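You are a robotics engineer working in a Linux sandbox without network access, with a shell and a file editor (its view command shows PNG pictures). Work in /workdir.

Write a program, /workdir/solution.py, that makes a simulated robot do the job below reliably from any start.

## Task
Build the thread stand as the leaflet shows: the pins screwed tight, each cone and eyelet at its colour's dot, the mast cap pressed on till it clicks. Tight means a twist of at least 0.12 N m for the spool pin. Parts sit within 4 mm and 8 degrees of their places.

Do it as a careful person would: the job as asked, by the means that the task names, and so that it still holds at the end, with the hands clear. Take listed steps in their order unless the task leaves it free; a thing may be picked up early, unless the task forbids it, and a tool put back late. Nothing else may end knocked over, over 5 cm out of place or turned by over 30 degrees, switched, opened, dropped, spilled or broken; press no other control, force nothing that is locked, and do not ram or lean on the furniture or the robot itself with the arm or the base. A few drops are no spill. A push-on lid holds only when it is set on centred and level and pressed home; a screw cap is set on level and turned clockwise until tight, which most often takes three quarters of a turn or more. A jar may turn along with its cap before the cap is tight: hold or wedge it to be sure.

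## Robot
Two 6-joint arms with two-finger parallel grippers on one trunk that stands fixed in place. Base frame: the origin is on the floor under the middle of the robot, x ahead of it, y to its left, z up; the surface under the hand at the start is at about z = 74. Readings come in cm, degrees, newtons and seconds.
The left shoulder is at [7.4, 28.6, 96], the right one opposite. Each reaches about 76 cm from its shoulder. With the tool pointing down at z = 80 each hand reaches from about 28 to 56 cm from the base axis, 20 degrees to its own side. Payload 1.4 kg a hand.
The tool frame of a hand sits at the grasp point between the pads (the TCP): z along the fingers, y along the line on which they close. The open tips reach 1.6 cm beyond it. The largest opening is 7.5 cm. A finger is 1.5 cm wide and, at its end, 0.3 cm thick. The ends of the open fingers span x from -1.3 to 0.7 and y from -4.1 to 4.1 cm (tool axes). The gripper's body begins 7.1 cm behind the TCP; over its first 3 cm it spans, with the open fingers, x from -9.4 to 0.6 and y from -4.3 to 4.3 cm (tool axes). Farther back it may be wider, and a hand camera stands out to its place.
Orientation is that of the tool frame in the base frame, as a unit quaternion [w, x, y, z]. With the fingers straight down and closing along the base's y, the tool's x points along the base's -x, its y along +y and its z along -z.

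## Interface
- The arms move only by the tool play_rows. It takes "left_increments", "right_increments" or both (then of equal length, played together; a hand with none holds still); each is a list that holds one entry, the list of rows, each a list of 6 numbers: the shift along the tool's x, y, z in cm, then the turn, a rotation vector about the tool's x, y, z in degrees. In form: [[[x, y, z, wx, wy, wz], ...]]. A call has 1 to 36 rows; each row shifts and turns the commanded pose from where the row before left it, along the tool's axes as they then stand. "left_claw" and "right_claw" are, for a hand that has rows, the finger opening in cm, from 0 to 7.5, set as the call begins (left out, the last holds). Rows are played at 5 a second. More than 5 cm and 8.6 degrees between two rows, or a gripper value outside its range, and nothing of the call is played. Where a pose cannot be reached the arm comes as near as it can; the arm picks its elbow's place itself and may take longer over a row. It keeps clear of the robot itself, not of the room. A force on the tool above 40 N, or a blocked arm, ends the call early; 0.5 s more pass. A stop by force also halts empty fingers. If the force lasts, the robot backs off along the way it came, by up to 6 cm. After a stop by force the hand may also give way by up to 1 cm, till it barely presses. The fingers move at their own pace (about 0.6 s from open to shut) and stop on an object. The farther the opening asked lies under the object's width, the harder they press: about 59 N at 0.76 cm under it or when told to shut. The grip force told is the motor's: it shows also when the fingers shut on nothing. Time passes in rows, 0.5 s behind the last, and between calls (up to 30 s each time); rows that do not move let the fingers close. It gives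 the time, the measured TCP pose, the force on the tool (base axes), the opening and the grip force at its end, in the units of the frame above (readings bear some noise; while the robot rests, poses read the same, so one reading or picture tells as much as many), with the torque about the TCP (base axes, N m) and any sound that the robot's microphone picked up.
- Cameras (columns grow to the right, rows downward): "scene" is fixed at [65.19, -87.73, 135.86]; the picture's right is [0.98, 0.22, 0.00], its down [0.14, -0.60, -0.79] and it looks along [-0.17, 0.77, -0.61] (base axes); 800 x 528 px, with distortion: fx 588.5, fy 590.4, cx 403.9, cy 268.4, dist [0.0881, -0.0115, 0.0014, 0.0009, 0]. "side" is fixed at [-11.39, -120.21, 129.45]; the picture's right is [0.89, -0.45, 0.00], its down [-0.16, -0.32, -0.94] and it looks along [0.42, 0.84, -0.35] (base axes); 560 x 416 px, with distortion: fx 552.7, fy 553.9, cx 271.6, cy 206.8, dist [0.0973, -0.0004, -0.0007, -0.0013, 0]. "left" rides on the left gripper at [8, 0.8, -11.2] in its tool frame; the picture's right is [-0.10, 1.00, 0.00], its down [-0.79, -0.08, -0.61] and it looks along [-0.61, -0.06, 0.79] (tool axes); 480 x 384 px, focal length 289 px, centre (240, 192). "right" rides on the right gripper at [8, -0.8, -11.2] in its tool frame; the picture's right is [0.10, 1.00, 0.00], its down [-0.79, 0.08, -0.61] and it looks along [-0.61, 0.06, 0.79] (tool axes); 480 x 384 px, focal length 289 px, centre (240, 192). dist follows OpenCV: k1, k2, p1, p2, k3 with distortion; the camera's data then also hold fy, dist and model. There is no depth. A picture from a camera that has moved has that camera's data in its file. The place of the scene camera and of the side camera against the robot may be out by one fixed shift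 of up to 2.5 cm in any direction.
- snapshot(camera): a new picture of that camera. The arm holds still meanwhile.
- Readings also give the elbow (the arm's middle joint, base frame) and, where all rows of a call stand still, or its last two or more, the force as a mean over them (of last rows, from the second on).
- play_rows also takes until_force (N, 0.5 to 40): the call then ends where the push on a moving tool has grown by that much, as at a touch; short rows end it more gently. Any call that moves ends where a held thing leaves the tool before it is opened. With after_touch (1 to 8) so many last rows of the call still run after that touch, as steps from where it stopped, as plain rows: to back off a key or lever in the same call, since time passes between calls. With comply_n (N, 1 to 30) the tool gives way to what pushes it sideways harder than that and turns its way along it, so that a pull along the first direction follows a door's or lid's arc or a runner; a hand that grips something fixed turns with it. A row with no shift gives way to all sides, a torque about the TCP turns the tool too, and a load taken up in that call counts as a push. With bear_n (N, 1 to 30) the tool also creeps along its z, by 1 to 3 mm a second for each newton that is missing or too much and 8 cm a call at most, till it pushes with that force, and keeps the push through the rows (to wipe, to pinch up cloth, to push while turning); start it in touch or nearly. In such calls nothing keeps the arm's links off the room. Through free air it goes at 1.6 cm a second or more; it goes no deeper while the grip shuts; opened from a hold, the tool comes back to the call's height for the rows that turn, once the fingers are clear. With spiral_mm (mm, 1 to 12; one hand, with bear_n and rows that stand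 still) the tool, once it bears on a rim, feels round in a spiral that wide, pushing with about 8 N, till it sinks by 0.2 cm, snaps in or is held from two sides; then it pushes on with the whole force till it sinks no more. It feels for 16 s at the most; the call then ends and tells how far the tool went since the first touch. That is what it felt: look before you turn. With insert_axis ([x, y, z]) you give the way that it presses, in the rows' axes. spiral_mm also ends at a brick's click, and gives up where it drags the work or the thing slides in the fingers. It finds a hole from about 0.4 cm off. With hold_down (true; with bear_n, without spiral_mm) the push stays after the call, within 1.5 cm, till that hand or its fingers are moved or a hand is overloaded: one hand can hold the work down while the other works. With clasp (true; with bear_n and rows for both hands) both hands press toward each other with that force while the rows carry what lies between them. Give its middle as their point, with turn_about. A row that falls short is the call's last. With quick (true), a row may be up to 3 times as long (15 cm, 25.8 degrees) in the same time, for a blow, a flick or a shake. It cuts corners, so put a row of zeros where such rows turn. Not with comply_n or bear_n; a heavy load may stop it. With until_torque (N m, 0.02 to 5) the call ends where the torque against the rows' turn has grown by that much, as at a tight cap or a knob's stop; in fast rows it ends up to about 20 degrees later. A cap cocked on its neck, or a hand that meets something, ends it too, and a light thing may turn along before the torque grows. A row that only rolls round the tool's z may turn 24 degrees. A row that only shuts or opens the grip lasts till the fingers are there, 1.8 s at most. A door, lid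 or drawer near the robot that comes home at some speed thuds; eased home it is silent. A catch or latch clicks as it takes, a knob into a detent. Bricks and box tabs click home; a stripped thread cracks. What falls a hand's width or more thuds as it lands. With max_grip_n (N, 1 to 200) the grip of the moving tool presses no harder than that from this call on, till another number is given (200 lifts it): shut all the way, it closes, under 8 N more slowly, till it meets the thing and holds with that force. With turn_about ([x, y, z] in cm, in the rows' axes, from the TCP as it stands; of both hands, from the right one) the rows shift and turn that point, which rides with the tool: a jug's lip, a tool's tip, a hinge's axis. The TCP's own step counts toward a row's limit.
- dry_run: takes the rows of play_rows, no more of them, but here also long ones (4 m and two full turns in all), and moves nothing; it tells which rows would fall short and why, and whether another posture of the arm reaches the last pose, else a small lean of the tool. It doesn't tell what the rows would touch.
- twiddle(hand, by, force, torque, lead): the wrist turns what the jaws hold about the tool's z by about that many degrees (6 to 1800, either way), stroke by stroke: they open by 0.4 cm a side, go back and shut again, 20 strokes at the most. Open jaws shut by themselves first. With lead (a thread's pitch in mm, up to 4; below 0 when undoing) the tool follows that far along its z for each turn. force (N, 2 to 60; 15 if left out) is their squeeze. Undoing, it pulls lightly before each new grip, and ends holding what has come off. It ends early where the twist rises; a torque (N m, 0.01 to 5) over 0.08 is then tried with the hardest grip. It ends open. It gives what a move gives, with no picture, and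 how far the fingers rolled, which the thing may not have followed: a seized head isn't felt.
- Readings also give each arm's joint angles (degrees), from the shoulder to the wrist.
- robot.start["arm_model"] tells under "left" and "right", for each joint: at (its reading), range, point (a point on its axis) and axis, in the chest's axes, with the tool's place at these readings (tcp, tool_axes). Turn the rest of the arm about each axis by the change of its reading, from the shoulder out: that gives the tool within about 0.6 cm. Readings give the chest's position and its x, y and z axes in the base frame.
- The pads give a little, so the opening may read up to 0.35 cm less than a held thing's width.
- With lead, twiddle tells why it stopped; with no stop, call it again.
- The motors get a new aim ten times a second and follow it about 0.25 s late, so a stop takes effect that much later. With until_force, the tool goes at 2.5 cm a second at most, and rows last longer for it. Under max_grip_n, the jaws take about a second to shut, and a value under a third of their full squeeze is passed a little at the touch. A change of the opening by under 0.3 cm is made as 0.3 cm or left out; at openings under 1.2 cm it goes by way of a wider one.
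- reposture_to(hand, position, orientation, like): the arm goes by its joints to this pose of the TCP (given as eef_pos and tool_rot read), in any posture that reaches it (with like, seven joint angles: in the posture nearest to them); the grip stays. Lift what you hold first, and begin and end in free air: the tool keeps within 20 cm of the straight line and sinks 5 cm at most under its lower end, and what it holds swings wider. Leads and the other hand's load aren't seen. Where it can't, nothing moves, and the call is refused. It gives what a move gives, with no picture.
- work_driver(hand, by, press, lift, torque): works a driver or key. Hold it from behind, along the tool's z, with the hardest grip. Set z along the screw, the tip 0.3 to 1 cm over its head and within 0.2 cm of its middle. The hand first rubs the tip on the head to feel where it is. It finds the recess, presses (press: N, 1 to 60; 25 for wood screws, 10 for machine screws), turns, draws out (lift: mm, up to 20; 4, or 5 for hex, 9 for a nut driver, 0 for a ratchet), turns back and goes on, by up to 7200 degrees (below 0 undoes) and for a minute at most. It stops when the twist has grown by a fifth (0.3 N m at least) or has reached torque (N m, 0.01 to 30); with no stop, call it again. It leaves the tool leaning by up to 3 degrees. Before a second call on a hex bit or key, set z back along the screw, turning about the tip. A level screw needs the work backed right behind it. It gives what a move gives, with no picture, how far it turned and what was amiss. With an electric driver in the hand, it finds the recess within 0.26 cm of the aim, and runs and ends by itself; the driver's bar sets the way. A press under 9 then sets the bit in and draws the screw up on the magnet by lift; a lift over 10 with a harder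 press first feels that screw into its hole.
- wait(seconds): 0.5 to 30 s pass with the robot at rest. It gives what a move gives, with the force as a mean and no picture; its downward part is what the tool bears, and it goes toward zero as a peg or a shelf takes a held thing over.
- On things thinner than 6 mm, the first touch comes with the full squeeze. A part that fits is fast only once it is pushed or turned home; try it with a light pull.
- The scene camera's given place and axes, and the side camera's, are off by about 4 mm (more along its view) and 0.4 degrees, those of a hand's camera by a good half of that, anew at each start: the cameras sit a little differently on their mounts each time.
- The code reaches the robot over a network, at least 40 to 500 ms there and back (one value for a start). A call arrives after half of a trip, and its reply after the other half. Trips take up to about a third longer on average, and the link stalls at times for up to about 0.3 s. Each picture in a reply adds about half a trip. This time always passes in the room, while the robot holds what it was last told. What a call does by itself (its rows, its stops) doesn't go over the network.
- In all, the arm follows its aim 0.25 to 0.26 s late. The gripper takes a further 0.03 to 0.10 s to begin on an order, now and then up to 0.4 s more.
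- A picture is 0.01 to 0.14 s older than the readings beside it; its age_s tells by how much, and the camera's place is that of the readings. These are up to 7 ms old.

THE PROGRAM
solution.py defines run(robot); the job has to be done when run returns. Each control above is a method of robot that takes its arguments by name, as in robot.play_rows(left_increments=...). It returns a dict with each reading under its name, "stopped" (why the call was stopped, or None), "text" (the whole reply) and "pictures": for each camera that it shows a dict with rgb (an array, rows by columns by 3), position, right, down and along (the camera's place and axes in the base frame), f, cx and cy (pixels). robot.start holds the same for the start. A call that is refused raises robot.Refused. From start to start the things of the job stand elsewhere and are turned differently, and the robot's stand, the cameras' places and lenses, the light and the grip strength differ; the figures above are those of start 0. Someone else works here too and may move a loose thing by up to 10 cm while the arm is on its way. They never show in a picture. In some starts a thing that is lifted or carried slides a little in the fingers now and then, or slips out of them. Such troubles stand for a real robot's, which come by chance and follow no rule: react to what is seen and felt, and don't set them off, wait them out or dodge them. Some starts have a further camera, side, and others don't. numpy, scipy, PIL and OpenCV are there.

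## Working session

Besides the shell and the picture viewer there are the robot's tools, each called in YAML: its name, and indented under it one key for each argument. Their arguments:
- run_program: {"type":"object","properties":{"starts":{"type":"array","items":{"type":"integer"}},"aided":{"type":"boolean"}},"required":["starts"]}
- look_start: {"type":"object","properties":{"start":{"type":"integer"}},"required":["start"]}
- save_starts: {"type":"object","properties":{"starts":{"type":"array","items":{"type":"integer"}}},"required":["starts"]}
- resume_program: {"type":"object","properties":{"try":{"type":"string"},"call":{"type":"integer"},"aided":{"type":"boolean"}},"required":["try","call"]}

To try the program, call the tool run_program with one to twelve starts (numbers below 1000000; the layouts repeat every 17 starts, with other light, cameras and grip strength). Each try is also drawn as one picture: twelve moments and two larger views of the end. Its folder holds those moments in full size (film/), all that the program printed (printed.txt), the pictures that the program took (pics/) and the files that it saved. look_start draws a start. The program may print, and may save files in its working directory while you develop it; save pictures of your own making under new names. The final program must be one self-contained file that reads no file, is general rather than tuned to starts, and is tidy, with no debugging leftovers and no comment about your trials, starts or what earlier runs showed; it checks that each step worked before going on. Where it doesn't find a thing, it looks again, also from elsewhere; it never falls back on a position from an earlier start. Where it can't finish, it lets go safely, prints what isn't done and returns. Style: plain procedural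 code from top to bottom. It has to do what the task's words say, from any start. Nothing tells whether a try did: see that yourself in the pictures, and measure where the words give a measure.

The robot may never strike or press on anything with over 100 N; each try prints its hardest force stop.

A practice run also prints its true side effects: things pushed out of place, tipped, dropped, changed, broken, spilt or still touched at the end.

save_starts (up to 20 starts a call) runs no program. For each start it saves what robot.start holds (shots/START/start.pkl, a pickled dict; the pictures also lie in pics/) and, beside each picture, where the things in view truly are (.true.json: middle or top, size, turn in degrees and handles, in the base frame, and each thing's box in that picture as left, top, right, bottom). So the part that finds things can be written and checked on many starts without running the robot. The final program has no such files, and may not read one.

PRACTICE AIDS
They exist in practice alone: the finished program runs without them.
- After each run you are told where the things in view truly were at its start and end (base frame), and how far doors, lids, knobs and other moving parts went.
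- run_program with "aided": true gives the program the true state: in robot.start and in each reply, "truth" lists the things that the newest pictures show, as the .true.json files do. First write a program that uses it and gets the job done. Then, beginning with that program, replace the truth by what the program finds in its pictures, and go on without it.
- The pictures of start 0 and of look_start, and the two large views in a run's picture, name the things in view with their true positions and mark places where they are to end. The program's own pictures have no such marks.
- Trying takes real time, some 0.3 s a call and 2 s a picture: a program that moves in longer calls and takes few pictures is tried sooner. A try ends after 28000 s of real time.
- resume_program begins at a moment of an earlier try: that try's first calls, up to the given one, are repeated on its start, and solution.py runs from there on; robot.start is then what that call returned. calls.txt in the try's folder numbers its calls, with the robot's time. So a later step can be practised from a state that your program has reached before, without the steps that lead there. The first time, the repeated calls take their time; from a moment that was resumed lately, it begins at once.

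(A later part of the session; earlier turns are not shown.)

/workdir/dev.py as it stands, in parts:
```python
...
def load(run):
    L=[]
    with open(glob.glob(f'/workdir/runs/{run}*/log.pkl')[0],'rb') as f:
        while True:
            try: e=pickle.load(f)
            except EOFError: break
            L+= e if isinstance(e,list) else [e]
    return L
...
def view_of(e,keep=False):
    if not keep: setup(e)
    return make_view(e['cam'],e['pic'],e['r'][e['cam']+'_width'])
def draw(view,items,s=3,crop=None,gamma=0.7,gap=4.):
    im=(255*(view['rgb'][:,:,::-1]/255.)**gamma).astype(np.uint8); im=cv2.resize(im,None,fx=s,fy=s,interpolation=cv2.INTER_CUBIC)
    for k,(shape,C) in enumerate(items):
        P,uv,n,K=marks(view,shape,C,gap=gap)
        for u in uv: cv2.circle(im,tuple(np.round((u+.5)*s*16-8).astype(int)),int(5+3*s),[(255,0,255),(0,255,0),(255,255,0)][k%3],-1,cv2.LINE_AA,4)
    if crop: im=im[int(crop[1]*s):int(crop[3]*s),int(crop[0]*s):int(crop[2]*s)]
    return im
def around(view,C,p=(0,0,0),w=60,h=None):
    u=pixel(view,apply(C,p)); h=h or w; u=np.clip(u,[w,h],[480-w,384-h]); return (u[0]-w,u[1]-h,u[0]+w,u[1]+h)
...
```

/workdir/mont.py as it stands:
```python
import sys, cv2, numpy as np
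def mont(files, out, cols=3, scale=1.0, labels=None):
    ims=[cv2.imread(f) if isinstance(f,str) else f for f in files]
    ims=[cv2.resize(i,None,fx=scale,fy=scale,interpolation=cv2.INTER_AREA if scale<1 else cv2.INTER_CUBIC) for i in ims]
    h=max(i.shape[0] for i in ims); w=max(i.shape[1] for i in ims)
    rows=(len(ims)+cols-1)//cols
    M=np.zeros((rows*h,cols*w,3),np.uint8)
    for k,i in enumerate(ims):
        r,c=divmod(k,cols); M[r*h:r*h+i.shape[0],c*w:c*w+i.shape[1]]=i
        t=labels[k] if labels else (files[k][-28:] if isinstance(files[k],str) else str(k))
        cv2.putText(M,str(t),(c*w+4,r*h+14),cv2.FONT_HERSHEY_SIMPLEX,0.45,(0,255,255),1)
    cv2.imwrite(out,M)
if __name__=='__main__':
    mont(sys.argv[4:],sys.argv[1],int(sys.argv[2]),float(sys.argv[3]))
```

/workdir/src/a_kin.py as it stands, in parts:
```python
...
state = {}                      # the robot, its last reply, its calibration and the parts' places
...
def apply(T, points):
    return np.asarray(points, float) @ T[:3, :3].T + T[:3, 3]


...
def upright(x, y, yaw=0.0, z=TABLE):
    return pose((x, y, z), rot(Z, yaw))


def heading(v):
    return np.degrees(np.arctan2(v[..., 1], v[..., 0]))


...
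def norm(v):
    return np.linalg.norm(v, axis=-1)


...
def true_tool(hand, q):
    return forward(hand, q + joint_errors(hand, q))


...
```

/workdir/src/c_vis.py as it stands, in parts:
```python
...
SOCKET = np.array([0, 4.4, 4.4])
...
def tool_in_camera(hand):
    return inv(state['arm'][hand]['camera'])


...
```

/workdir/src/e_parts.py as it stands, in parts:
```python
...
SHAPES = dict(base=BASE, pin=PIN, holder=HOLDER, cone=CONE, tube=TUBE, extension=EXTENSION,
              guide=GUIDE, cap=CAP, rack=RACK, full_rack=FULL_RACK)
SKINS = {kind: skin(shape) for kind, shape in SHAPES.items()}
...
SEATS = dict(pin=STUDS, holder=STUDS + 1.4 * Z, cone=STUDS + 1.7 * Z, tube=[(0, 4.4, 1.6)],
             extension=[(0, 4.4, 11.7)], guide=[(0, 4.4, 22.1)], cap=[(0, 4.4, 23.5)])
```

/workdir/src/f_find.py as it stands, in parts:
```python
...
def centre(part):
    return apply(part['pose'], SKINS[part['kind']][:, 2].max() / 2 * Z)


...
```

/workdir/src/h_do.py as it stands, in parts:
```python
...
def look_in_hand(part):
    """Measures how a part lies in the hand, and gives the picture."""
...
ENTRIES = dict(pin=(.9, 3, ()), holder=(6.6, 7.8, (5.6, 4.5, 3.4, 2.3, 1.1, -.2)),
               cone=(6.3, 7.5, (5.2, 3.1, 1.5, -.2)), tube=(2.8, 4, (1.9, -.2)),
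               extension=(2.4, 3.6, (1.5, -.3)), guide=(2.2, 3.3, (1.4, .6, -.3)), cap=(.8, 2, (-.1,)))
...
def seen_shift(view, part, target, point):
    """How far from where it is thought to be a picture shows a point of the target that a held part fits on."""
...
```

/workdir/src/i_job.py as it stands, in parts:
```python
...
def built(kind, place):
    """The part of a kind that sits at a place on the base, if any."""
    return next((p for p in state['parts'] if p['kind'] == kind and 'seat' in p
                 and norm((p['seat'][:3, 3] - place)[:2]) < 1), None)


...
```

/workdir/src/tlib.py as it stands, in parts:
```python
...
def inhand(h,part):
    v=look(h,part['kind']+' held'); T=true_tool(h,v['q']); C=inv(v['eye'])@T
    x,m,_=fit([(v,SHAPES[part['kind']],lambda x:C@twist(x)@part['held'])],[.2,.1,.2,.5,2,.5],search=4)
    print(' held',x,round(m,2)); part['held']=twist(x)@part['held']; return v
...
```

View /workdir/v/a.png

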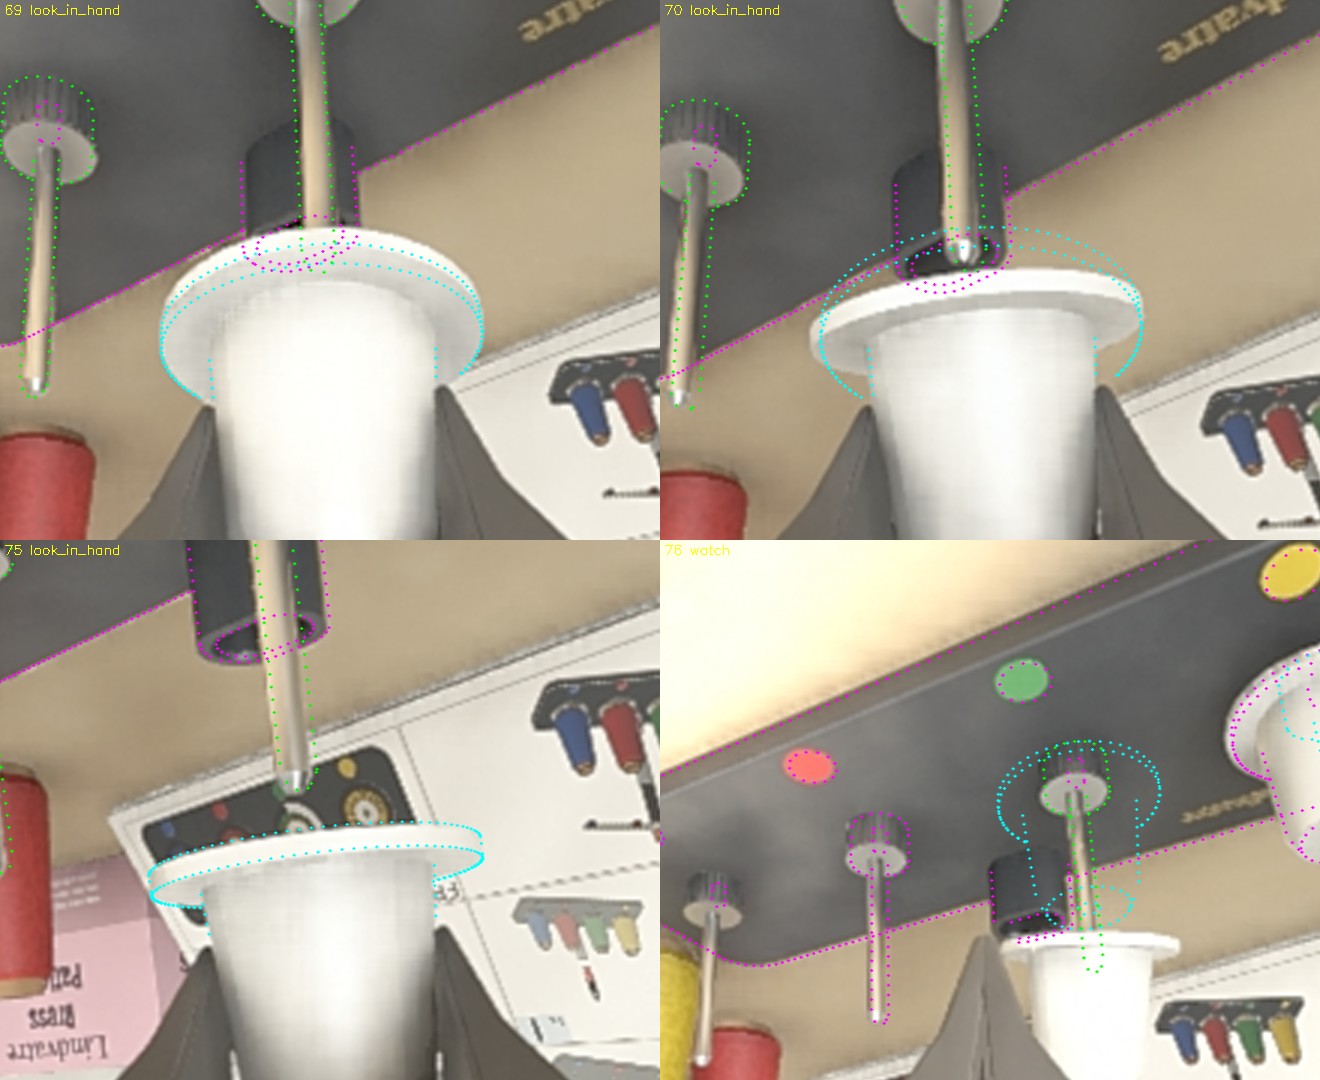

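```bash
cd /workdir && cat q22.py | head -30; cat > q24.py <<'E'
from dev import *
import dev,os
dev.note=lambda *a:None
NAME=dict(pin='spool pin',holder='cone holder',cone='thread cone',tube='mast tube',extension='mast extension',guide='thread guide',cap='mast cap',base='thread stand base')
UNDER=dict(pin=None, holder='pin', cone='pin', tube=None, extension='tube', guide='extension',cap='extension')
def cases(pat='03[34]'):
    out=[]
    for d in sorted(glob.glob(f'runs/{pat}_*')):
        try: L=load(os.path.basename(d))
        except Exception: continue
        for i,e in enumerate(L):
            if e['tag']=='look_in_hand' and e['truth']: out.append((os.path.basename(d),i,e))
    return out
def prep(e):
    v=view_of(e); state['parts']=[dict(p) for p in e['parts']]; state['base']=state['parts'][0]
    part=[p for p in state['parts'] if 'held' in p][0]
    return v,part
def tr(e,kind,p):
    L=[t for t in e['truth'] if t['name']==NAME[kind]]
    return min(L,key=lambda t:norm(np.array(t['centre'])-p)) if L else None
if __name__=='__main__':
    C=cases(); pickle.dump(C,open('v/inhand.pkl','wb')); print(len(C))
E
python3 q24.py; cat > q25.py <<'E'
from q24 import *
C=pickle.load(open('v/inhand.pkl','rb')); kinds=sys.argv[1].split(','); R={}
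for name,i,e in C:
    v,part=prep(e); kind=part['kind']
    if kind not in kinds: continue
    T=true_tool(v['hand'],v['q']); B=state['base']['pose']; H=T@part['held']
    places=[apply(B,p) for p in SEATS[kind]]; k=np.argmin([norm((p-H[:3,3])[:2]) for p in places])
    if norm((places[k]-H[:3,3])[:2])>2: continue
    target=built(UNDER[kind],SEATS[kind][k]) or state['base']
    dev.look=lambda hand:v
    notes=[]; dev.note=lambda *a:notes.append(a)
    prior=part['held']; look_in_hand(part); point=places[k]+ENTRIES[kind][0]*Z
    sh=seen_shift(v,part,target,point)
    c=centre(dict(part,pose=T@part['held']))
    if kind=='guide': c=apply(T@part['held'],[0,-.43,.7])
    tp=tr(e,kind,c)
    if target is state['base']:
        tb=tr(e,'base',B[:3,3]); tt=np.array(tb['centre'])+(places[k]-B[:3,3]) if tb else None
    else:
        tb=tr(e,target['kind'],centre(target)); tt=np.array(tb['centre']) if tb else None
    if tp is None or tt is None: continue
    err=((c-(point+sh))-(np.array(tp['centre'])-tt))*[1,1,0]
    al=np.cross(T[:3,1],Z); ac=T[:3,1]; tilt=np.degrees(np.arccos((T@part['held'])[2,2]))
    R.setdefault(kind,[]).append([err@al,err@ac])
    print(name[:3],name[-2:],i,kind[:4],f"t{np.degrees(np.arccos(-T[2,2])):.0f} al {err@al:5.2f} ac {err@ac:5.2f} tilt {tilt:.0f}/{tp['tilt']} m {notes[0][2]:.2f} {notes[1][2]:.2f} {notes[1][4]:.2f}") if len(sys.argv)>2 else 0
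for k,r in R.items(): print(k,len(r),'mean',np.mean(r,0),'sd',np.std(r,0),'med',np.median(r,0),'max',np.max(np.abs(r),0))
E
python3 q25.py pin,holder,cone,tube,extension,guide,cap; python3 q25.py holder 1 | head -50
```

```text
from dev import *
import dev
dev.note=print
run=sys.argv[1]; L=load(run); ims=[];nm=[]
for i in eval(sys.argv[2]):
    e=L[i]; v=view_of(e); state['parts']=e['parts']; state['base']=e['parts'][0]; part=[p for p in e['parts'] if 'held' in p][0]
    dev.look=lambda h:v; dev.look_in_hand(part); T=true_tool(v['hand'],v['q']); B=state['base']['pose']
    in_front=posed(SHAPES[part['kind']],inv(B)@T@part['held'],False); seen,m=see_stand(v,B,1,in_front)
    tp=[t for t in e['truth'] or [] if t['name'].split()[-1] in(part['kind'],'base')]
    print('est',centre(dict(part,pose=T@part['held'])),'axis',(T@part['held'])[:3,2],'base',seen[:3,3],[(t['centre'],t['tilt']) for t in tp])
    C=inv(v['eye'])@T@part['held']; box_=around(v,C,(0,0,0),42,42)
    ims+= [draw(v,[],5,box_),draw(v,[(SHAPES[part['kind']],C),(stand()+in_front,inv(v['eye'])@seen)],5,box_,gap=3.),draw(v,[(SHAPES[part['kind']],C)],1.7,(120,0,367,247))]; nm+=[str(i)]*3
mont(ims,'v/a.png',3,1,nm)
199
pin 32 mean [-0.03  0.01] sd [0.16 0.05] med [0.02 0.01] max [0.57 0.13]
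holder 37 mean [-0.2  -0.01] sd [0.38 0.05] med [-0.25 -0.  ] max [1.95 0.13]
cone 20 mean [-0.01  0.  ] sd [0.15 0.11] med [-0.03  0.  ] max [0.46 0.26]
tube 26 mean [-0.06  0.01] sd [0.14 0.08] med [-0.04  0.03] max [0.3  0.14]
extension 19 mean [ 0.19 -0.01] sd [0.11 0.07] med [ 0.16 -0.02] max [0.54 0.17]
guide 4 mean [-0.59  0.03] sd [0.32 0.06] med [-0.62  0.03] max [1.01 0.1 ]
033 35 55 hold t25 al -0.29 ac -0.05 tilt 1/0 m 0.70 0.80 0.78
033 35 58 hold t35 al -0.27 ac -0.03 tilt 0/0 m 0.72 0.66 0.76
033 35 61 hold t45 al -0.09 ac -0.04 tilt 0/0 m 0.69 0.62 0.65
033 35 64 hold t60 al -0.22 ac -0.13 tilt 0/0 m 0.66 0.71 0.96
033 35 65 hold t61 al  1.95 ac  0.04 tilt 1/9 m 0.25 0.61 0.89
033 35 71 hold t35 al -0.18 ac -0.00 tilt 1/0 m 0.80 0.63 0.78
033 37 109 hold t25 al -0.33 ac  0.04 tilt 2/1 m 0.86 0.85 0.58
033 37 110 hold t24 al -0.33 ac  0.01 tilt 0/1 m 0.86 0.89 0.81
033 37 113 hold t25 al -0.25 ac  0.10 tilt 1/0 m 0.84 0.57 0.65
033 37 116 hold t45 al -0.33 ac  0.04 tilt 1/0 m 0.75 0.88 0.94
033 37 118 hold t46 al -0.23 ac  0.02 tilt 1/0 m 0.73 0.91 0.96
033 37 123 hold t45 al -0.14 ac -0.01 tilt 1/1 m 0.74 0.82 0.95
034 36 59 hold t25 al -0.25 ac  0.06 tilt 1/0 m 0.81 0.85 0.75
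034 36 62 hold t35 al -0.16 ac  0.04 tilt 1/0 m 0.84 0.72 0.76
034 36 63 hold t35 al -0.56 ac  0.07 tilt 0/22 m 0.24 0.73 0.81
034 36 66 hold t46 al -0.24 ac -0.01 tilt 1/1 m 0.68 0.86 0.75
034 36 80 hold t60 al  0.15 ac -0.04 tilt 1/1 m 0.79 0.77 1.00
034 38 62 hold t25 al -0.24 ac  0.01 tilt 0/0 m 0.70 0.75 0.64
034 38 65 hold t25 al -0.32 ac  0.04 tilt 1/0 m 0.79 0.79 0.82
034 38 68 hold t35 al -0.31 ac  0.00 tilt 1/0 m 0.81 0.76 0.84
034 38 71 hold t45 al -0.10 ac -0.04 tilt 2/3 m 0.74 0.87 0.76
034 40 66 hold t26 al -0.20 ac  0.00 tilt 1/0 m 0.88 0.77 0.67
034 40 69 hold t35 al -0.33 ac -0.08 tilt 4/4 m 0.81 0.78 0.67
034 40 70 hold t31 al -0.36 ac -0.04 tilt 19/20 m 0.94 0.79 0.64
034 40 71 hold t50 al -0.44 ac -0.09 tilt 0/1 m 0.86 0.77 0.75
034 40 72 hold t51 al -0.37 ac -0.04 tilt 1/2 m 0.78 0.77 0.64
034 40 73 hold t52 al -0.37 ac -0.00 tilt 1/1 m 0.72 0.84 0.75
034 40 74 hold t53 al -0.37 ac  0.01 tilt 3/3 m 0.83 0.82 0.71
034 40 75 hold t56 al -0.35 ac -0.05 tilt 1/1 m 0.79 0.84 0.77
034 41 63 hold t25 al -0.23 ac -0.06 tilt 0/0 m 0.82 0.86 0.82
034 41 64 hold t25 al -0.17 ac -0.07 tilt 9/10 m 0.85 0.82 0.71
034 41 65 hold t34 al -0.21 ac -0.08 tilt 0/1 m 0.67 0.85 0.76
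034 41 68 hold t25 al -0.28 ac  0.06 tilt 1/0 m 0.76 0.80 0.74
034 41 69 hold t24 al -0.33 ac  0.03 tilt 3/4 m 0.82 0.78 0.74
034 41 70 hold t28 al -0.31 ac -0.03 tilt 1/1 m 0.84 0.77 0.78
034 41 73 hold t35 al -0.19 ac  0.06 tilt 0/0 m 0.66 0.60 0.70
034 41 76 hold t35 al -0.21 ac -0.01 tilt 0/0 m 0.73 0.56 0.55
holder 37 mean [-0.2  -0.01] sd [0.38 0.05] med [-0.25 -0.  ] max [1.95 0.13]
```

```bash
cd /workdir; cat > q25.py <<'E'
from q24 import *
C=pickle.load(open('v/inhand.pkl','rb'))
def bench(kinds,verbose=False):
  R={}
  for name,i,e in C:
    if not any('held' in p and p['kind'] in kinds for p in e['parts']): continue
    v,part=prep(e); kind=part['kind']
    T=true_tool(v['hand'],v['q']); B=state['base']['pose']; H=T@part['held']
    places=[apply(B,p) for p in SEATS[kind]]; k=np.argmin([norm((p-H[:3,3])[:2]) for p in places])
    if norm((places[k]-H[:3,3])[:2])>2: continue
    target=built(UNDER[kind],SEATS[kind][k]) or state['base']
    dev.look=lambda hand:v
    notes=[]; dev.note=lambda *a:notes.append(a)
    prior=part['held']; look_in_hand(part); point=places[k]+ENTRIES[kind][0]*Z
    sh=seen_shift(v,part,target,point)
    mid=[0,-.43,.7] if kind=='guide' else SKINS[kind][:,2].max()/2*Z
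    c=apply(T@part['held'],mid); c0=apply(T@prior,mid)
    tp=tr(e,kind,c)
    if target is state['base']:
        tb=tr(e,'base',B[:3,3]); tt=np.array(tb['centre'])+(places[k]-B[:3,3]) if tb else None; tz=76.2
    else:
        tb=tr(e,target['kind'],centre(target)); tt=np.array(tb['centre']) if tb else None
    if tp is None or tt is None: continue
    al=np.cross(T[:3,1],Z); ac=T[:3,1]; tilt=np.degrees(np.arccos((T@part['held'])[2,2]))
    ep=c-tp['centre']; et=point+sh-tt; e0=c0-tp['centre']; err=ep-et
    R.setdefault(kind,[]).append([err@al,err@ac,ep@al,ep[2],et@al,sh[2],e0@al,e0[2]])
    if verbose: print(name[:3],name[-2:],i,kind[:4],f"t{np.degrees(np.arccos(-T[2,2])):.0f} al {err@al:5.2f} ac {err@ac:5.2f} part {ep@al:5.2f} {ep[2]:5.2f} tg {et@al:5.2f} tilt {tilt:.0f}/{tp['tilt']} m {notes[0][2]:.2f} {notes[1][2]:.2f} {notes[1][4]:.2f}")
  print('           al ac | part al,z | target al,z | prior al,z')
  for k,r in R.items(): r=np.array(r); m=np.median(r,0); print(k,len(r),'med',m,'sd',1.48*np.median(abs(r-m),0))
if __name__=='__main__': bench(sys.argv[1].split(','),len(sys.argv)>2)
E
python3 q25.py pin,holder,cone,tube,extension,guide,cap; python3 -c "
from dev import *
L=load('033_start35'); S={}
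for e in L:
  for t in e['truth'] or []: S[t['name']]=t['size']
print(S)"; python3 q25.py guide,cap 1
```

```text
           al ac | part al,z | target al,z | prior al,z
pin 32 med [ 0.02  0.01  0.06 -0.12  0.06 -0.06 -0.02 -0.17] sd [0.11 0.05 0.24 0.09 0.18 0.09 0.28 0.1 ]
holder 37 med [-0.25 -0.01 -0.15  0.09  0.11  0.03 -0.17  0.11] sd [0.11 0.08 0.12 0.07 0.12 0.06 0.13 0.08]
cone 20 med [-0.03  0.03  0.02  0.03  0.01  0.01 -0.02 -0.  ] sd [0.13 0.1  0.09 0.08 0.22 0.04 0.16 0.05]
tube 26 med [-0.04  0.03  0.01  0.06  0.05  0.07  0.08  0.06] sd [0.14 0.08 0.27 0.07 0.09 0.04 0.28 0.06]
extension 19 med [ 0.16 -0.    0.16 -0.05  0.01 -0.01  0.15 -0.05] sd [0.03 0.09 0.08 0.07 0.11 0.01 0.08 0.08]
guide 4 med [-0.62  0.01 -0.5   0.32  0.13 -0.06 -0.27  0.13] sd [0.35 0.05 0.16 0.3  0.28 0.02 0.31 0.05]
{'thread stand base': [33.0, 12.4, 4.4], 'cone holder': [5.4, 5.4, 4.4], 'thread cone': [5.5, 5.5, 11.0], 'mast tube': [2.4, 1.4, 12.5], 'mast extension': [2.4, 1.4, 12.6], 'thread guide': [26.0, 2.6, 1.4], 'spool pin': [2.1, 2.1, 8.0]}
033 35 100 guid t35 al -0.12 ac  0.01 part -0.17  0.12 tg -0.04 tilt 1/0 m 0.60 0.67 0.80
033 37 148 guid t40 al -0.54 ac  0.06 part -0.61  0.53 tg -0.07 tilt 19/0 m 0.74 0.88 0.89
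034 41 101 guid t35 al -0.70 ac  0.00 part -0.40  0.53 tg  0.30 tilt 25/1 m 0.70 0.82 0.85
034 41 102 guid t59 al -1.01 ac -0.14 part -0.60  0.10 tg  0.41 tilt 1/24 m 0.63 0.82 0.79
           al ac | part al,z | target al,z | prior al,z
guide 4 med [-0.62  0.01 -0.5   0.32  0.13 -0.06 -0.27  0.13] sd [0.35 0.05 0.16 0.3  0.28 0.02 0.31 0.05]
```

```bash
cd /workdir && cat > q26.py <<'E'
from q24 import *
C=pickle.load(open('v/inhand.pkl','rb'))
for name,i,e in C:
    v,part=prep(e); kind=part['kind']
    if kind not in ('tube','extension'): continue
    T=true_tool(v['hand'],v['q']); H=T@part['held']; tp=tr(e,kind,H[:3,3]); tb=tr(e,'base',H[:3,3]); tt=tr(e,'tube',H[:3,3])
    w=lambda a:(a+90)%180-90
    print(name[-2:],i,kind[:4],'w',e['r'][v['hand']+'_width'],'est-true yaw',round(w(heading(H[:,0])-tp['yaw'])),'true-base',tb and round(w(tp['yaw']-tb['yaw'])),'tube-base',tb and round(w(tt['yaw']-tb['yaw'])),'hand-base',tb and round(w(heading(T[:,1])-tb['yaw'])),'tilt',tp['tilt'],'xy',(np.array(tp['centre'])-(tt['centre'] if kind!='tube' else apply(upright(*tb['centre'][:2],heading(state['base']['pose'][:,0])),SOCKET))).round(2)[:2] if tb else '')
E
python3 q26.py | cut -c1-130; python3 q25.py tube,extension 1 | cut -c1-110
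```

```text
35 86 tube w 2.34 est-true yaw -1 true-base 1 tube-base 1 hand-base 0 tilt 0 xy [ 0.11 -0.03]
35 87 tube w 2.34 est-true yaw -1 true-base 1 tube-base 1 hand-base 0 tilt 0 xy [0.31 0.17]
35 88 tube w 2.34 est-true yaw 0 true-base 0 tube-base 0 hand-base 0 tilt 1 xy [0.21 0.07]
35 89 tube w 2.34 est-true yaw -1 true-base 1 tube-base 1 hand-base 0 tilt 1 xy [-0.09  0.17]
35 90 tube w 2.34 est-true yaw -1 true-base 1 tube-base 1 hand-base 0 tilt 1 xy [0.41 0.37]
35 91 tube w 2.34 est-true yaw -1 true-base 1 tube-base 1 hand-base 0 tilt 1 xy [0.11 0.27]
35 92 tube w 2.34 est-true yaw -1 true-base 1 tube-base 1 hand-base 0 tilt 1 xy [0.31 0.07]
35 95 exte w 2.31 est-true yaw -1 true-base 1 tube-base 0 hand-base 0 tilt 0 xy [0. 0.]
37 140 tube w 2.34 est-true yaw -1 true-base 1 tube-base 1 hand-base 0 tilt 1 xy [0.45 0.42]
37 141 tube w 2.34 est-true yaw 0 true-base 0 tube-base 0 hand-base 0 tilt 3 xy [-0.05  0.22]
37 144 exte w 2.31 est-true yaw -2 true-base 2 tube-base 0 hand-base 0 tilt 0 xy [0.6 0.3]
37 145 exte w 2.31 est-true yaw -1 true-base 1 tube-base 0 hand-base 0 tilt 1 xy [0. 0.]
36 95 tube w 2.34 est-true yaw -2 true-base 2 tube-base 2 hand-base 0 tilt 0 xy [ 0.44 -0.32]
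36 96 tube w 2.34 est-true yaw -2 true-base 2 tube-base 2 hand-base 0 tilt 0 xy [-0.26 -0.02]
36 100 exte w 2.32 est-true yaw -11 true-base 11 tube-base 1 hand-base 0 tilt 0 xy [0. 0.]
36 101 exte w 2.32 est-true yaw -10 true-base 10 tube-base 2 hand-base -1 tilt 1 xy [-0.1  0. ]
36 102 exte w 2.32 est-true yaw -11 true-base 11 tube-base 2 hand-base 0 tilt 1 xy [0. 0.]
36 103 exte w 2.32 est-true yaw -11 true-base 11 tube-base 3 hand-base 0 tilt 0 xy [-0.4  0. ]
36 104 exte w 2.32 est-true yaw -11 true-base 11 tube-base 0 hand-base 0 tilt 1 xy [0.2 0.1]
36 105 exte w 2.32 est-true yaw -11 true-base 11 tube-base 0 hand-base 0 tilt 1 xy [0. 0.]
36 106 exte w 2.32 est-true yaw -11 true-base 11 tube-base 2 hand-base 0 tilt 1 xy [0.  0.1]
36 107 exte w 2.32 est-true yaw -11 true-base 11 tube-base 0 hand-base 0 tilt 1 xy [-0.4 -0.1]
36 108 exte w 2.32 est-true yaw -10 true-base 10 tube-base 1 hand-base -1 tilt 1 xy [0.2 0.1]
36 109 exte w 2.32 est-true yaw -11 true-base 11 tube-base 0 hand-base -1 tilt 0 xy [-0.4  0.1]
36 110 exte w 2.32 est-true yaw -11 true-base 11 tube-base 0 hand-base -1 tilt 0 xy [ 0.  -0.3]
36 111 exte w 2.32 est-true yaw -11 true-base 11 tube-base 1 hand-base 0 tilt 1 xy [-0.2 -0.2]
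36 112 exte w 2.32 est-true yaw -10 true-base 10 tube-base 2 hand-base -1 tilt 1 xy [0.1 0.2]
36 113 exte w 2.32 est-true yaw -11 true-base 11 tube-base 0 hand-base 0 tilt 0 xy [-0.6  0. ]
38 86 tube w 2.32 est-true yaw -15 true-base 14 tube-base 14 hand-base -1 tilt 1 xy [0.73 0.  ]
38 87 tube w 2.32 est-true yaw -16 true-base 15 tube-base 15 hand-base -1 tilt 4 xy [ 0.13 -0.1 ]
38 88 tube w 2.32 est-true yaw -16 true-base 15 tube-base 15 hand-base -1 tilt 5 xy [ 0.03 -0.2 ]
38 89 tube w 2.3 est-true yaw -16 true-base 15 tube-base 15 hand-base -1 tilt 4 xy [ 0.03 -0.1 ]
38 90 tube w 2.3 est-true yaw -17 true-base 16 tube-base 16 hand-base -1 tilt 4 xy [ 0.23 -0.1 ]
38 91 tube w 2.3 est-true yaw -18 true-base 17 tube-base 17 hand-base -1 tilt 5 xy [0.03 0.  ]
38 92 tube w 2.3 est-true yaw -19 true-base 18 tube-base 18 hand-base -1 tilt 5 xy [-0.17 -0.2 ]
38 93 tube w 2.3 est-true yaw -20 true-base 19 tube-base 19 hand-base -1 tilt 4 xy [-0.27 -0.2 ]
38 94 tube w 2.27 est-true yaw -22 true-base 22 tube-base 22 hand-base -1 tilt 7 xy [0.03 0.  ]
38 95 tube w 2.27 est-true yaw -22 true-base 21 tube-base 21 hand-base -1 tilt 5 xy [-0.17 -0.1 ]
38 96 tube w 2.27 est-true yaw -24 true-base 23 tube-base 23 hand-base -1 tilt 6 xy [-0.07 -0.2 ]
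38 97 tube w 2.24 est-true yaw -24 true-base 23 tube-base 23 hand-base -1 tilt 6 xy [-0.17 -0.5 ]
38 98 tube w 2.24 est-true yaw -25 true-base 24 tube-base 24 hand-base -1 tilt 6 xy [0.03 0.  ]
38 99 tube w 2.24 est-true yaw -25 true-base 24 tube-base 24 hand-base -1 tilt 6 xy [-0.57 -0.3 ]
41 94 tube w 1.35 est-true yaw 0 true-base 0 tube-base 0 hand-base -90 tilt 1 xy [ 0.31 -0.19]
41 97 exte w 1.3 est-true yaw 1 true-base -1 tube-base 0 hand-base 90 tilt 0 xy [ 0.4 -0.8]
41 98 exte w 1.3 est-true yaw 1 true-base -1 tube-base 0 hand-base 89 tilt 2 xy [-0.1 -0.4]
033 35 86 tube t45 al -0.17 ac -0.12 part -0.19 -0.02 tg -0.01 tilt 1/0 m 0.87 0.78 0.79
033 35 87 tube t46 al -0.30 ac -0.10 part -0.28  0.06 tg  0.02 tilt 1/0 m 0.89 0.79 0.77
033 35 88 tube t46 al -0.23 ac -0.08 part -0.25  0.03 tg -0.02 tilt 0/1 m 0.91 0.79 0.81
033 35 89 tube t46 al -0.16 ac -0.09 part -0.17  0.02 tg -0.00 tilt 1/1 m 0.93 0.83 0.68
033 35 90 tube t47 al -0.26 ac -0.11 part -0.28  0.02 tg -0.02 tilt 0/1 m 0.92 0.82 0.79
033 35 91 tube t47 al -0.21 ac -0.11 part -0.23  0.03 tg -0.02 tilt 0/1 m 0.92 0.83 0.83
033 35 92 tube t47 al -0.24 ac -0.14 part -0.25  0.05 tg -0.01 tilt 0/1 m 0.95 0.81 0.74
033 35 95 exte t45 al  0.05 ac -0.14 part -0.04  0.01 tg -0.09 tilt 0/0 m 0.91 0.75 0.26
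033 37 140 tube t45 al -0.06 ac  0.02 part -0.27 -0.05 tg -0.21 tilt 2/1 m 0.85 0.65 0.00
033 37 141 tube t44 al  0.06 ac  0.04 part -0.08  0.01 tg -0.14 tilt 1/3 m 0.94 0.63 0.00
033 37 144 exte t46 al  0.22 ac  0.00 part -0.11 -0.10 tg -0.33 tilt 1/0 m 0.85 0.72 0.60
033 37 145 exte t45 al  0.15 ac  0.08 part -0.09  0.04 tg -0.24 tilt 1/1 m 0.83 0.57 0.56
034 36 95 tube t25 al -0.09 ac -0.04 part -0.31 -0.05 tg -0.21 tilt 1/0 m 0.70 0.76 0.74
034 36 96 tube t25 al  0.02 ac  0.03 part -0.14  0.04 tg -0.15 tilt 1/0 m 0.88 0.75 0.72
034 36 100 exte t35 al  0.13 ac  0.11 part  0.01 -0.01 tg -0.12 tilt 1/0 m 0.78 0.88 0.88
034 36 101 exte t36 al  0.14 ac  0.01 part  0.13 -0.05 tg -0.01 tilt 0/1 m 0.80 0.84 0.84
034 36 102 exte t36 al  0.15 ac  0.05 part  0.08 -0.15 tg -0.07 tilt 0/1 m 0.80 0.80 0.74
034 36 103 exte t35 al  0.09 ac -0.07 part  0.19 -0.05 tg  0.09 tilt 1/0 m 0.82 0.80 0.85
034 36 104 exte t37 al  0.18 ac -0.08 part  0.23 -0.05 tg  0.05 tilt 1/1 m 0.80 0.73 0.80
034 36 105 exte t36 al  0.14 ac -0.00 part  0.15 -0.12 tg  0.01 tilt 0/1 m 0.80 0.78 0.82
034 36 106 exte t36 al  0.16 ac -0.08 part  0.17 -0.02 tg  0.02 tilt 0/1 m 0.84 0.80 0.78
034 36 107 exte t36 al  0.19 ac -0.08 part  0.17 -0.12 tg -0.01 tilt 1/1 m 0.81 0.86 0.84
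034 36 108 exte t36 al  0.26 ac -0.07 part  0.16 -0.11 tg -0.10 tilt 0/1 m 0.83 0.75 0.75
034 36 109 exte t36 al  0.17 ac -0.03 part  0.23 -0.09 tg  0.05 tilt 0/0 m 0.76 0.89 0.88
034 36 110 exte t36 al  0.14 ac -0.00 part  0.18 -0.01 tg  0.03 tilt 0/0 m 0.82 0.86 0.89
034 36 111 exte t36 al  0.20 ac -0.03 part  0.21 -0.05 tg  0.01 tilt 0/1 m 0.79 0.86 0.84
034 36 112 exte t36 al  0.17 ac -0.00 part  0.11 -0.05 tg -0.06 tilt 0/1 m 0.83 0.73 0.74
034 36 113 exte t36 al  0.10 ac -0.07 part  0.12 -0.06 tg  0.02 tilt 1/0 m 0.84 0.82 0.88
034 38 86 tube t45 al -0.30 ac -0.00 part -0.15  0.07 tg  0.15 tilt 2/1 m 0.85 0.63 0.00
034 38 87 tube t43 al -0.06 ac  0.09 part  0.04  0.01 tg  0.10 tilt 1/4 m 0.90 0.55 0.00
034 38 88 tube t44 al -0.11 ac  0.04 part -0.01  0.09 tg  0.10 tilt 2/5 m 0.90 0.55 0.00
034 38 89 tube t46 al -0.03 ac  0.07 part  0.07  0.08 tg  0.10 tilt 0/4 m 0.97 0.54 0.00
034 38 90 tube t47 al -0.03 ac  0.06 part  0.09  0.06 tg  0.12 tilt 1/4 m 0.96 0.54 0.00
034 38 91 tube t47 al -0.00 ac  0.02 part  0.05  0.13 tg  0.05 tilt 1/5 m 0.92 0.51 0.00
034 38 92 tube t48 al  0.01 ac  0.07 part  0.13  0.19 tg  0.12 tilt 1/5 m 0.95 0.57 0.00
034 38 93 tube t49 al -0.02 ac  0.05 part  0.04  0.14 tg  0.06 tilt 0/4 m 0.93 0.62 0.00
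034 38 94 tube t50 al  0.04 ac  0.13 part  0.15  0.13 tg  0.11 tilt 1/7 m 0.94 0.50 0.00
034 38 95 tube t51 al  0.03 ac  0.10 part  0.08  0.14 tg  0.05 tilt 0/5 m 0.91 0.59 0.00
034 38 96 tube t52 al  0.12 ac  0.10 part  0.27  0.16 tg  0.15 tilt 1/6 m 0.92 0.58 0.00
034 38 97 tube t53 al  0.16 ac  0.09 part  0.22  0.13 tg  0.07 tilt 0/6 m 0.88 0.55 0.00
034 38 98 tube t53 al  0.13 ac  0.08 part  0.24  0.10 tg  0.10 tilt 0/6 m 0.86 0.52 0.00
034 38 99 tube t53 al  0.15 ac  0.13 part  0.21  0.11 tg  0.06 tilt 0/6 m 0.88 0.63 0.00
034 41 94 tube t25 al -0.09 ac  0.03 part  0.20  0.06 tg  0.30 tilt 1/1 m 0.87 0.66 0.76
034 41 97 exte t45 al  0.40 ac  0.09 part  0.75 -0.21 tg  0.35 tilt 1/0 m 0.98 0.77 0.48
034 41 98 exte t47 al  0.54 ac  0.05 part  0.90 -0.22 tg  0.36 tilt 0/2 m 0.98 0.75 0.56
           al ac | part al,z | target al,z | prior al,z
tube 26 med [-0.04  0.03  0.01  0.06  0.05  0.07  0.08  0.06] sd [0.14 0.08 0.27 0.07 0.09 0.04 0.28 0.06]
extension 19 med [ 0.16 -0.    0.16 -0.05  0.01 -0.01  0.15 -0.05] sd [0.03 0.09 0.08 0.07 0.11 0.01 0.08 0.08
```

```bash
cd /workdir
cp -r src old/src6; cat > q27.py <<'E'
from q24 import *
C=pickle.load(open('v/inhand.pkl','rb')); ims=[];nm=[]
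for want in eval(sys.argv[1]):
    name,i,e=[c for c in C if (int(c[0][-2:]),c[1])==want][0]
    v,part=prep(e); dev.look=lambda h:v; dev.note=print; C0=tool_in_camera(v['hand'])@part['held']; look_in_hand(part); C1=tool_in_camera(v['hand'])@part['held']
    w=eval(sys.argv[2]) if len(sys.argv)>2 else 90
    ims.append(draw(v,[(SHAPES[part['kind']],C0),(SHAPES[part['kind']],C1)],270/w,around(v,C1,(0,0,1),w,.7*w))); nm.append(str(want))
mont(ims,'v/a.png',3,1,nm)
E
python3 q27.py "[(36,63),(35,65),(37,68),(37,73),(42,41),(37,104)]"
```

```text
 held [ 0.14 -0.02  0.08  0.06  1.05  0.07] 0.24281539
 held [-0.27 -0.   -0.1  -0.04  0.59  0.1 ] 0.24702741
 held [-0.05  0.06 -0.06 -2.04 28.5  -1.1 ] 0.5813953
 held [-0.15 -0.04 -0.11 -0.06  0.45 -0.4 ] 0.0
 held [ 0.  0.  0. -0. -0.  0.] 0.0
 held [-0.72  0.   -0.17  0.07  1.04 -0.03] 0.7798986
```

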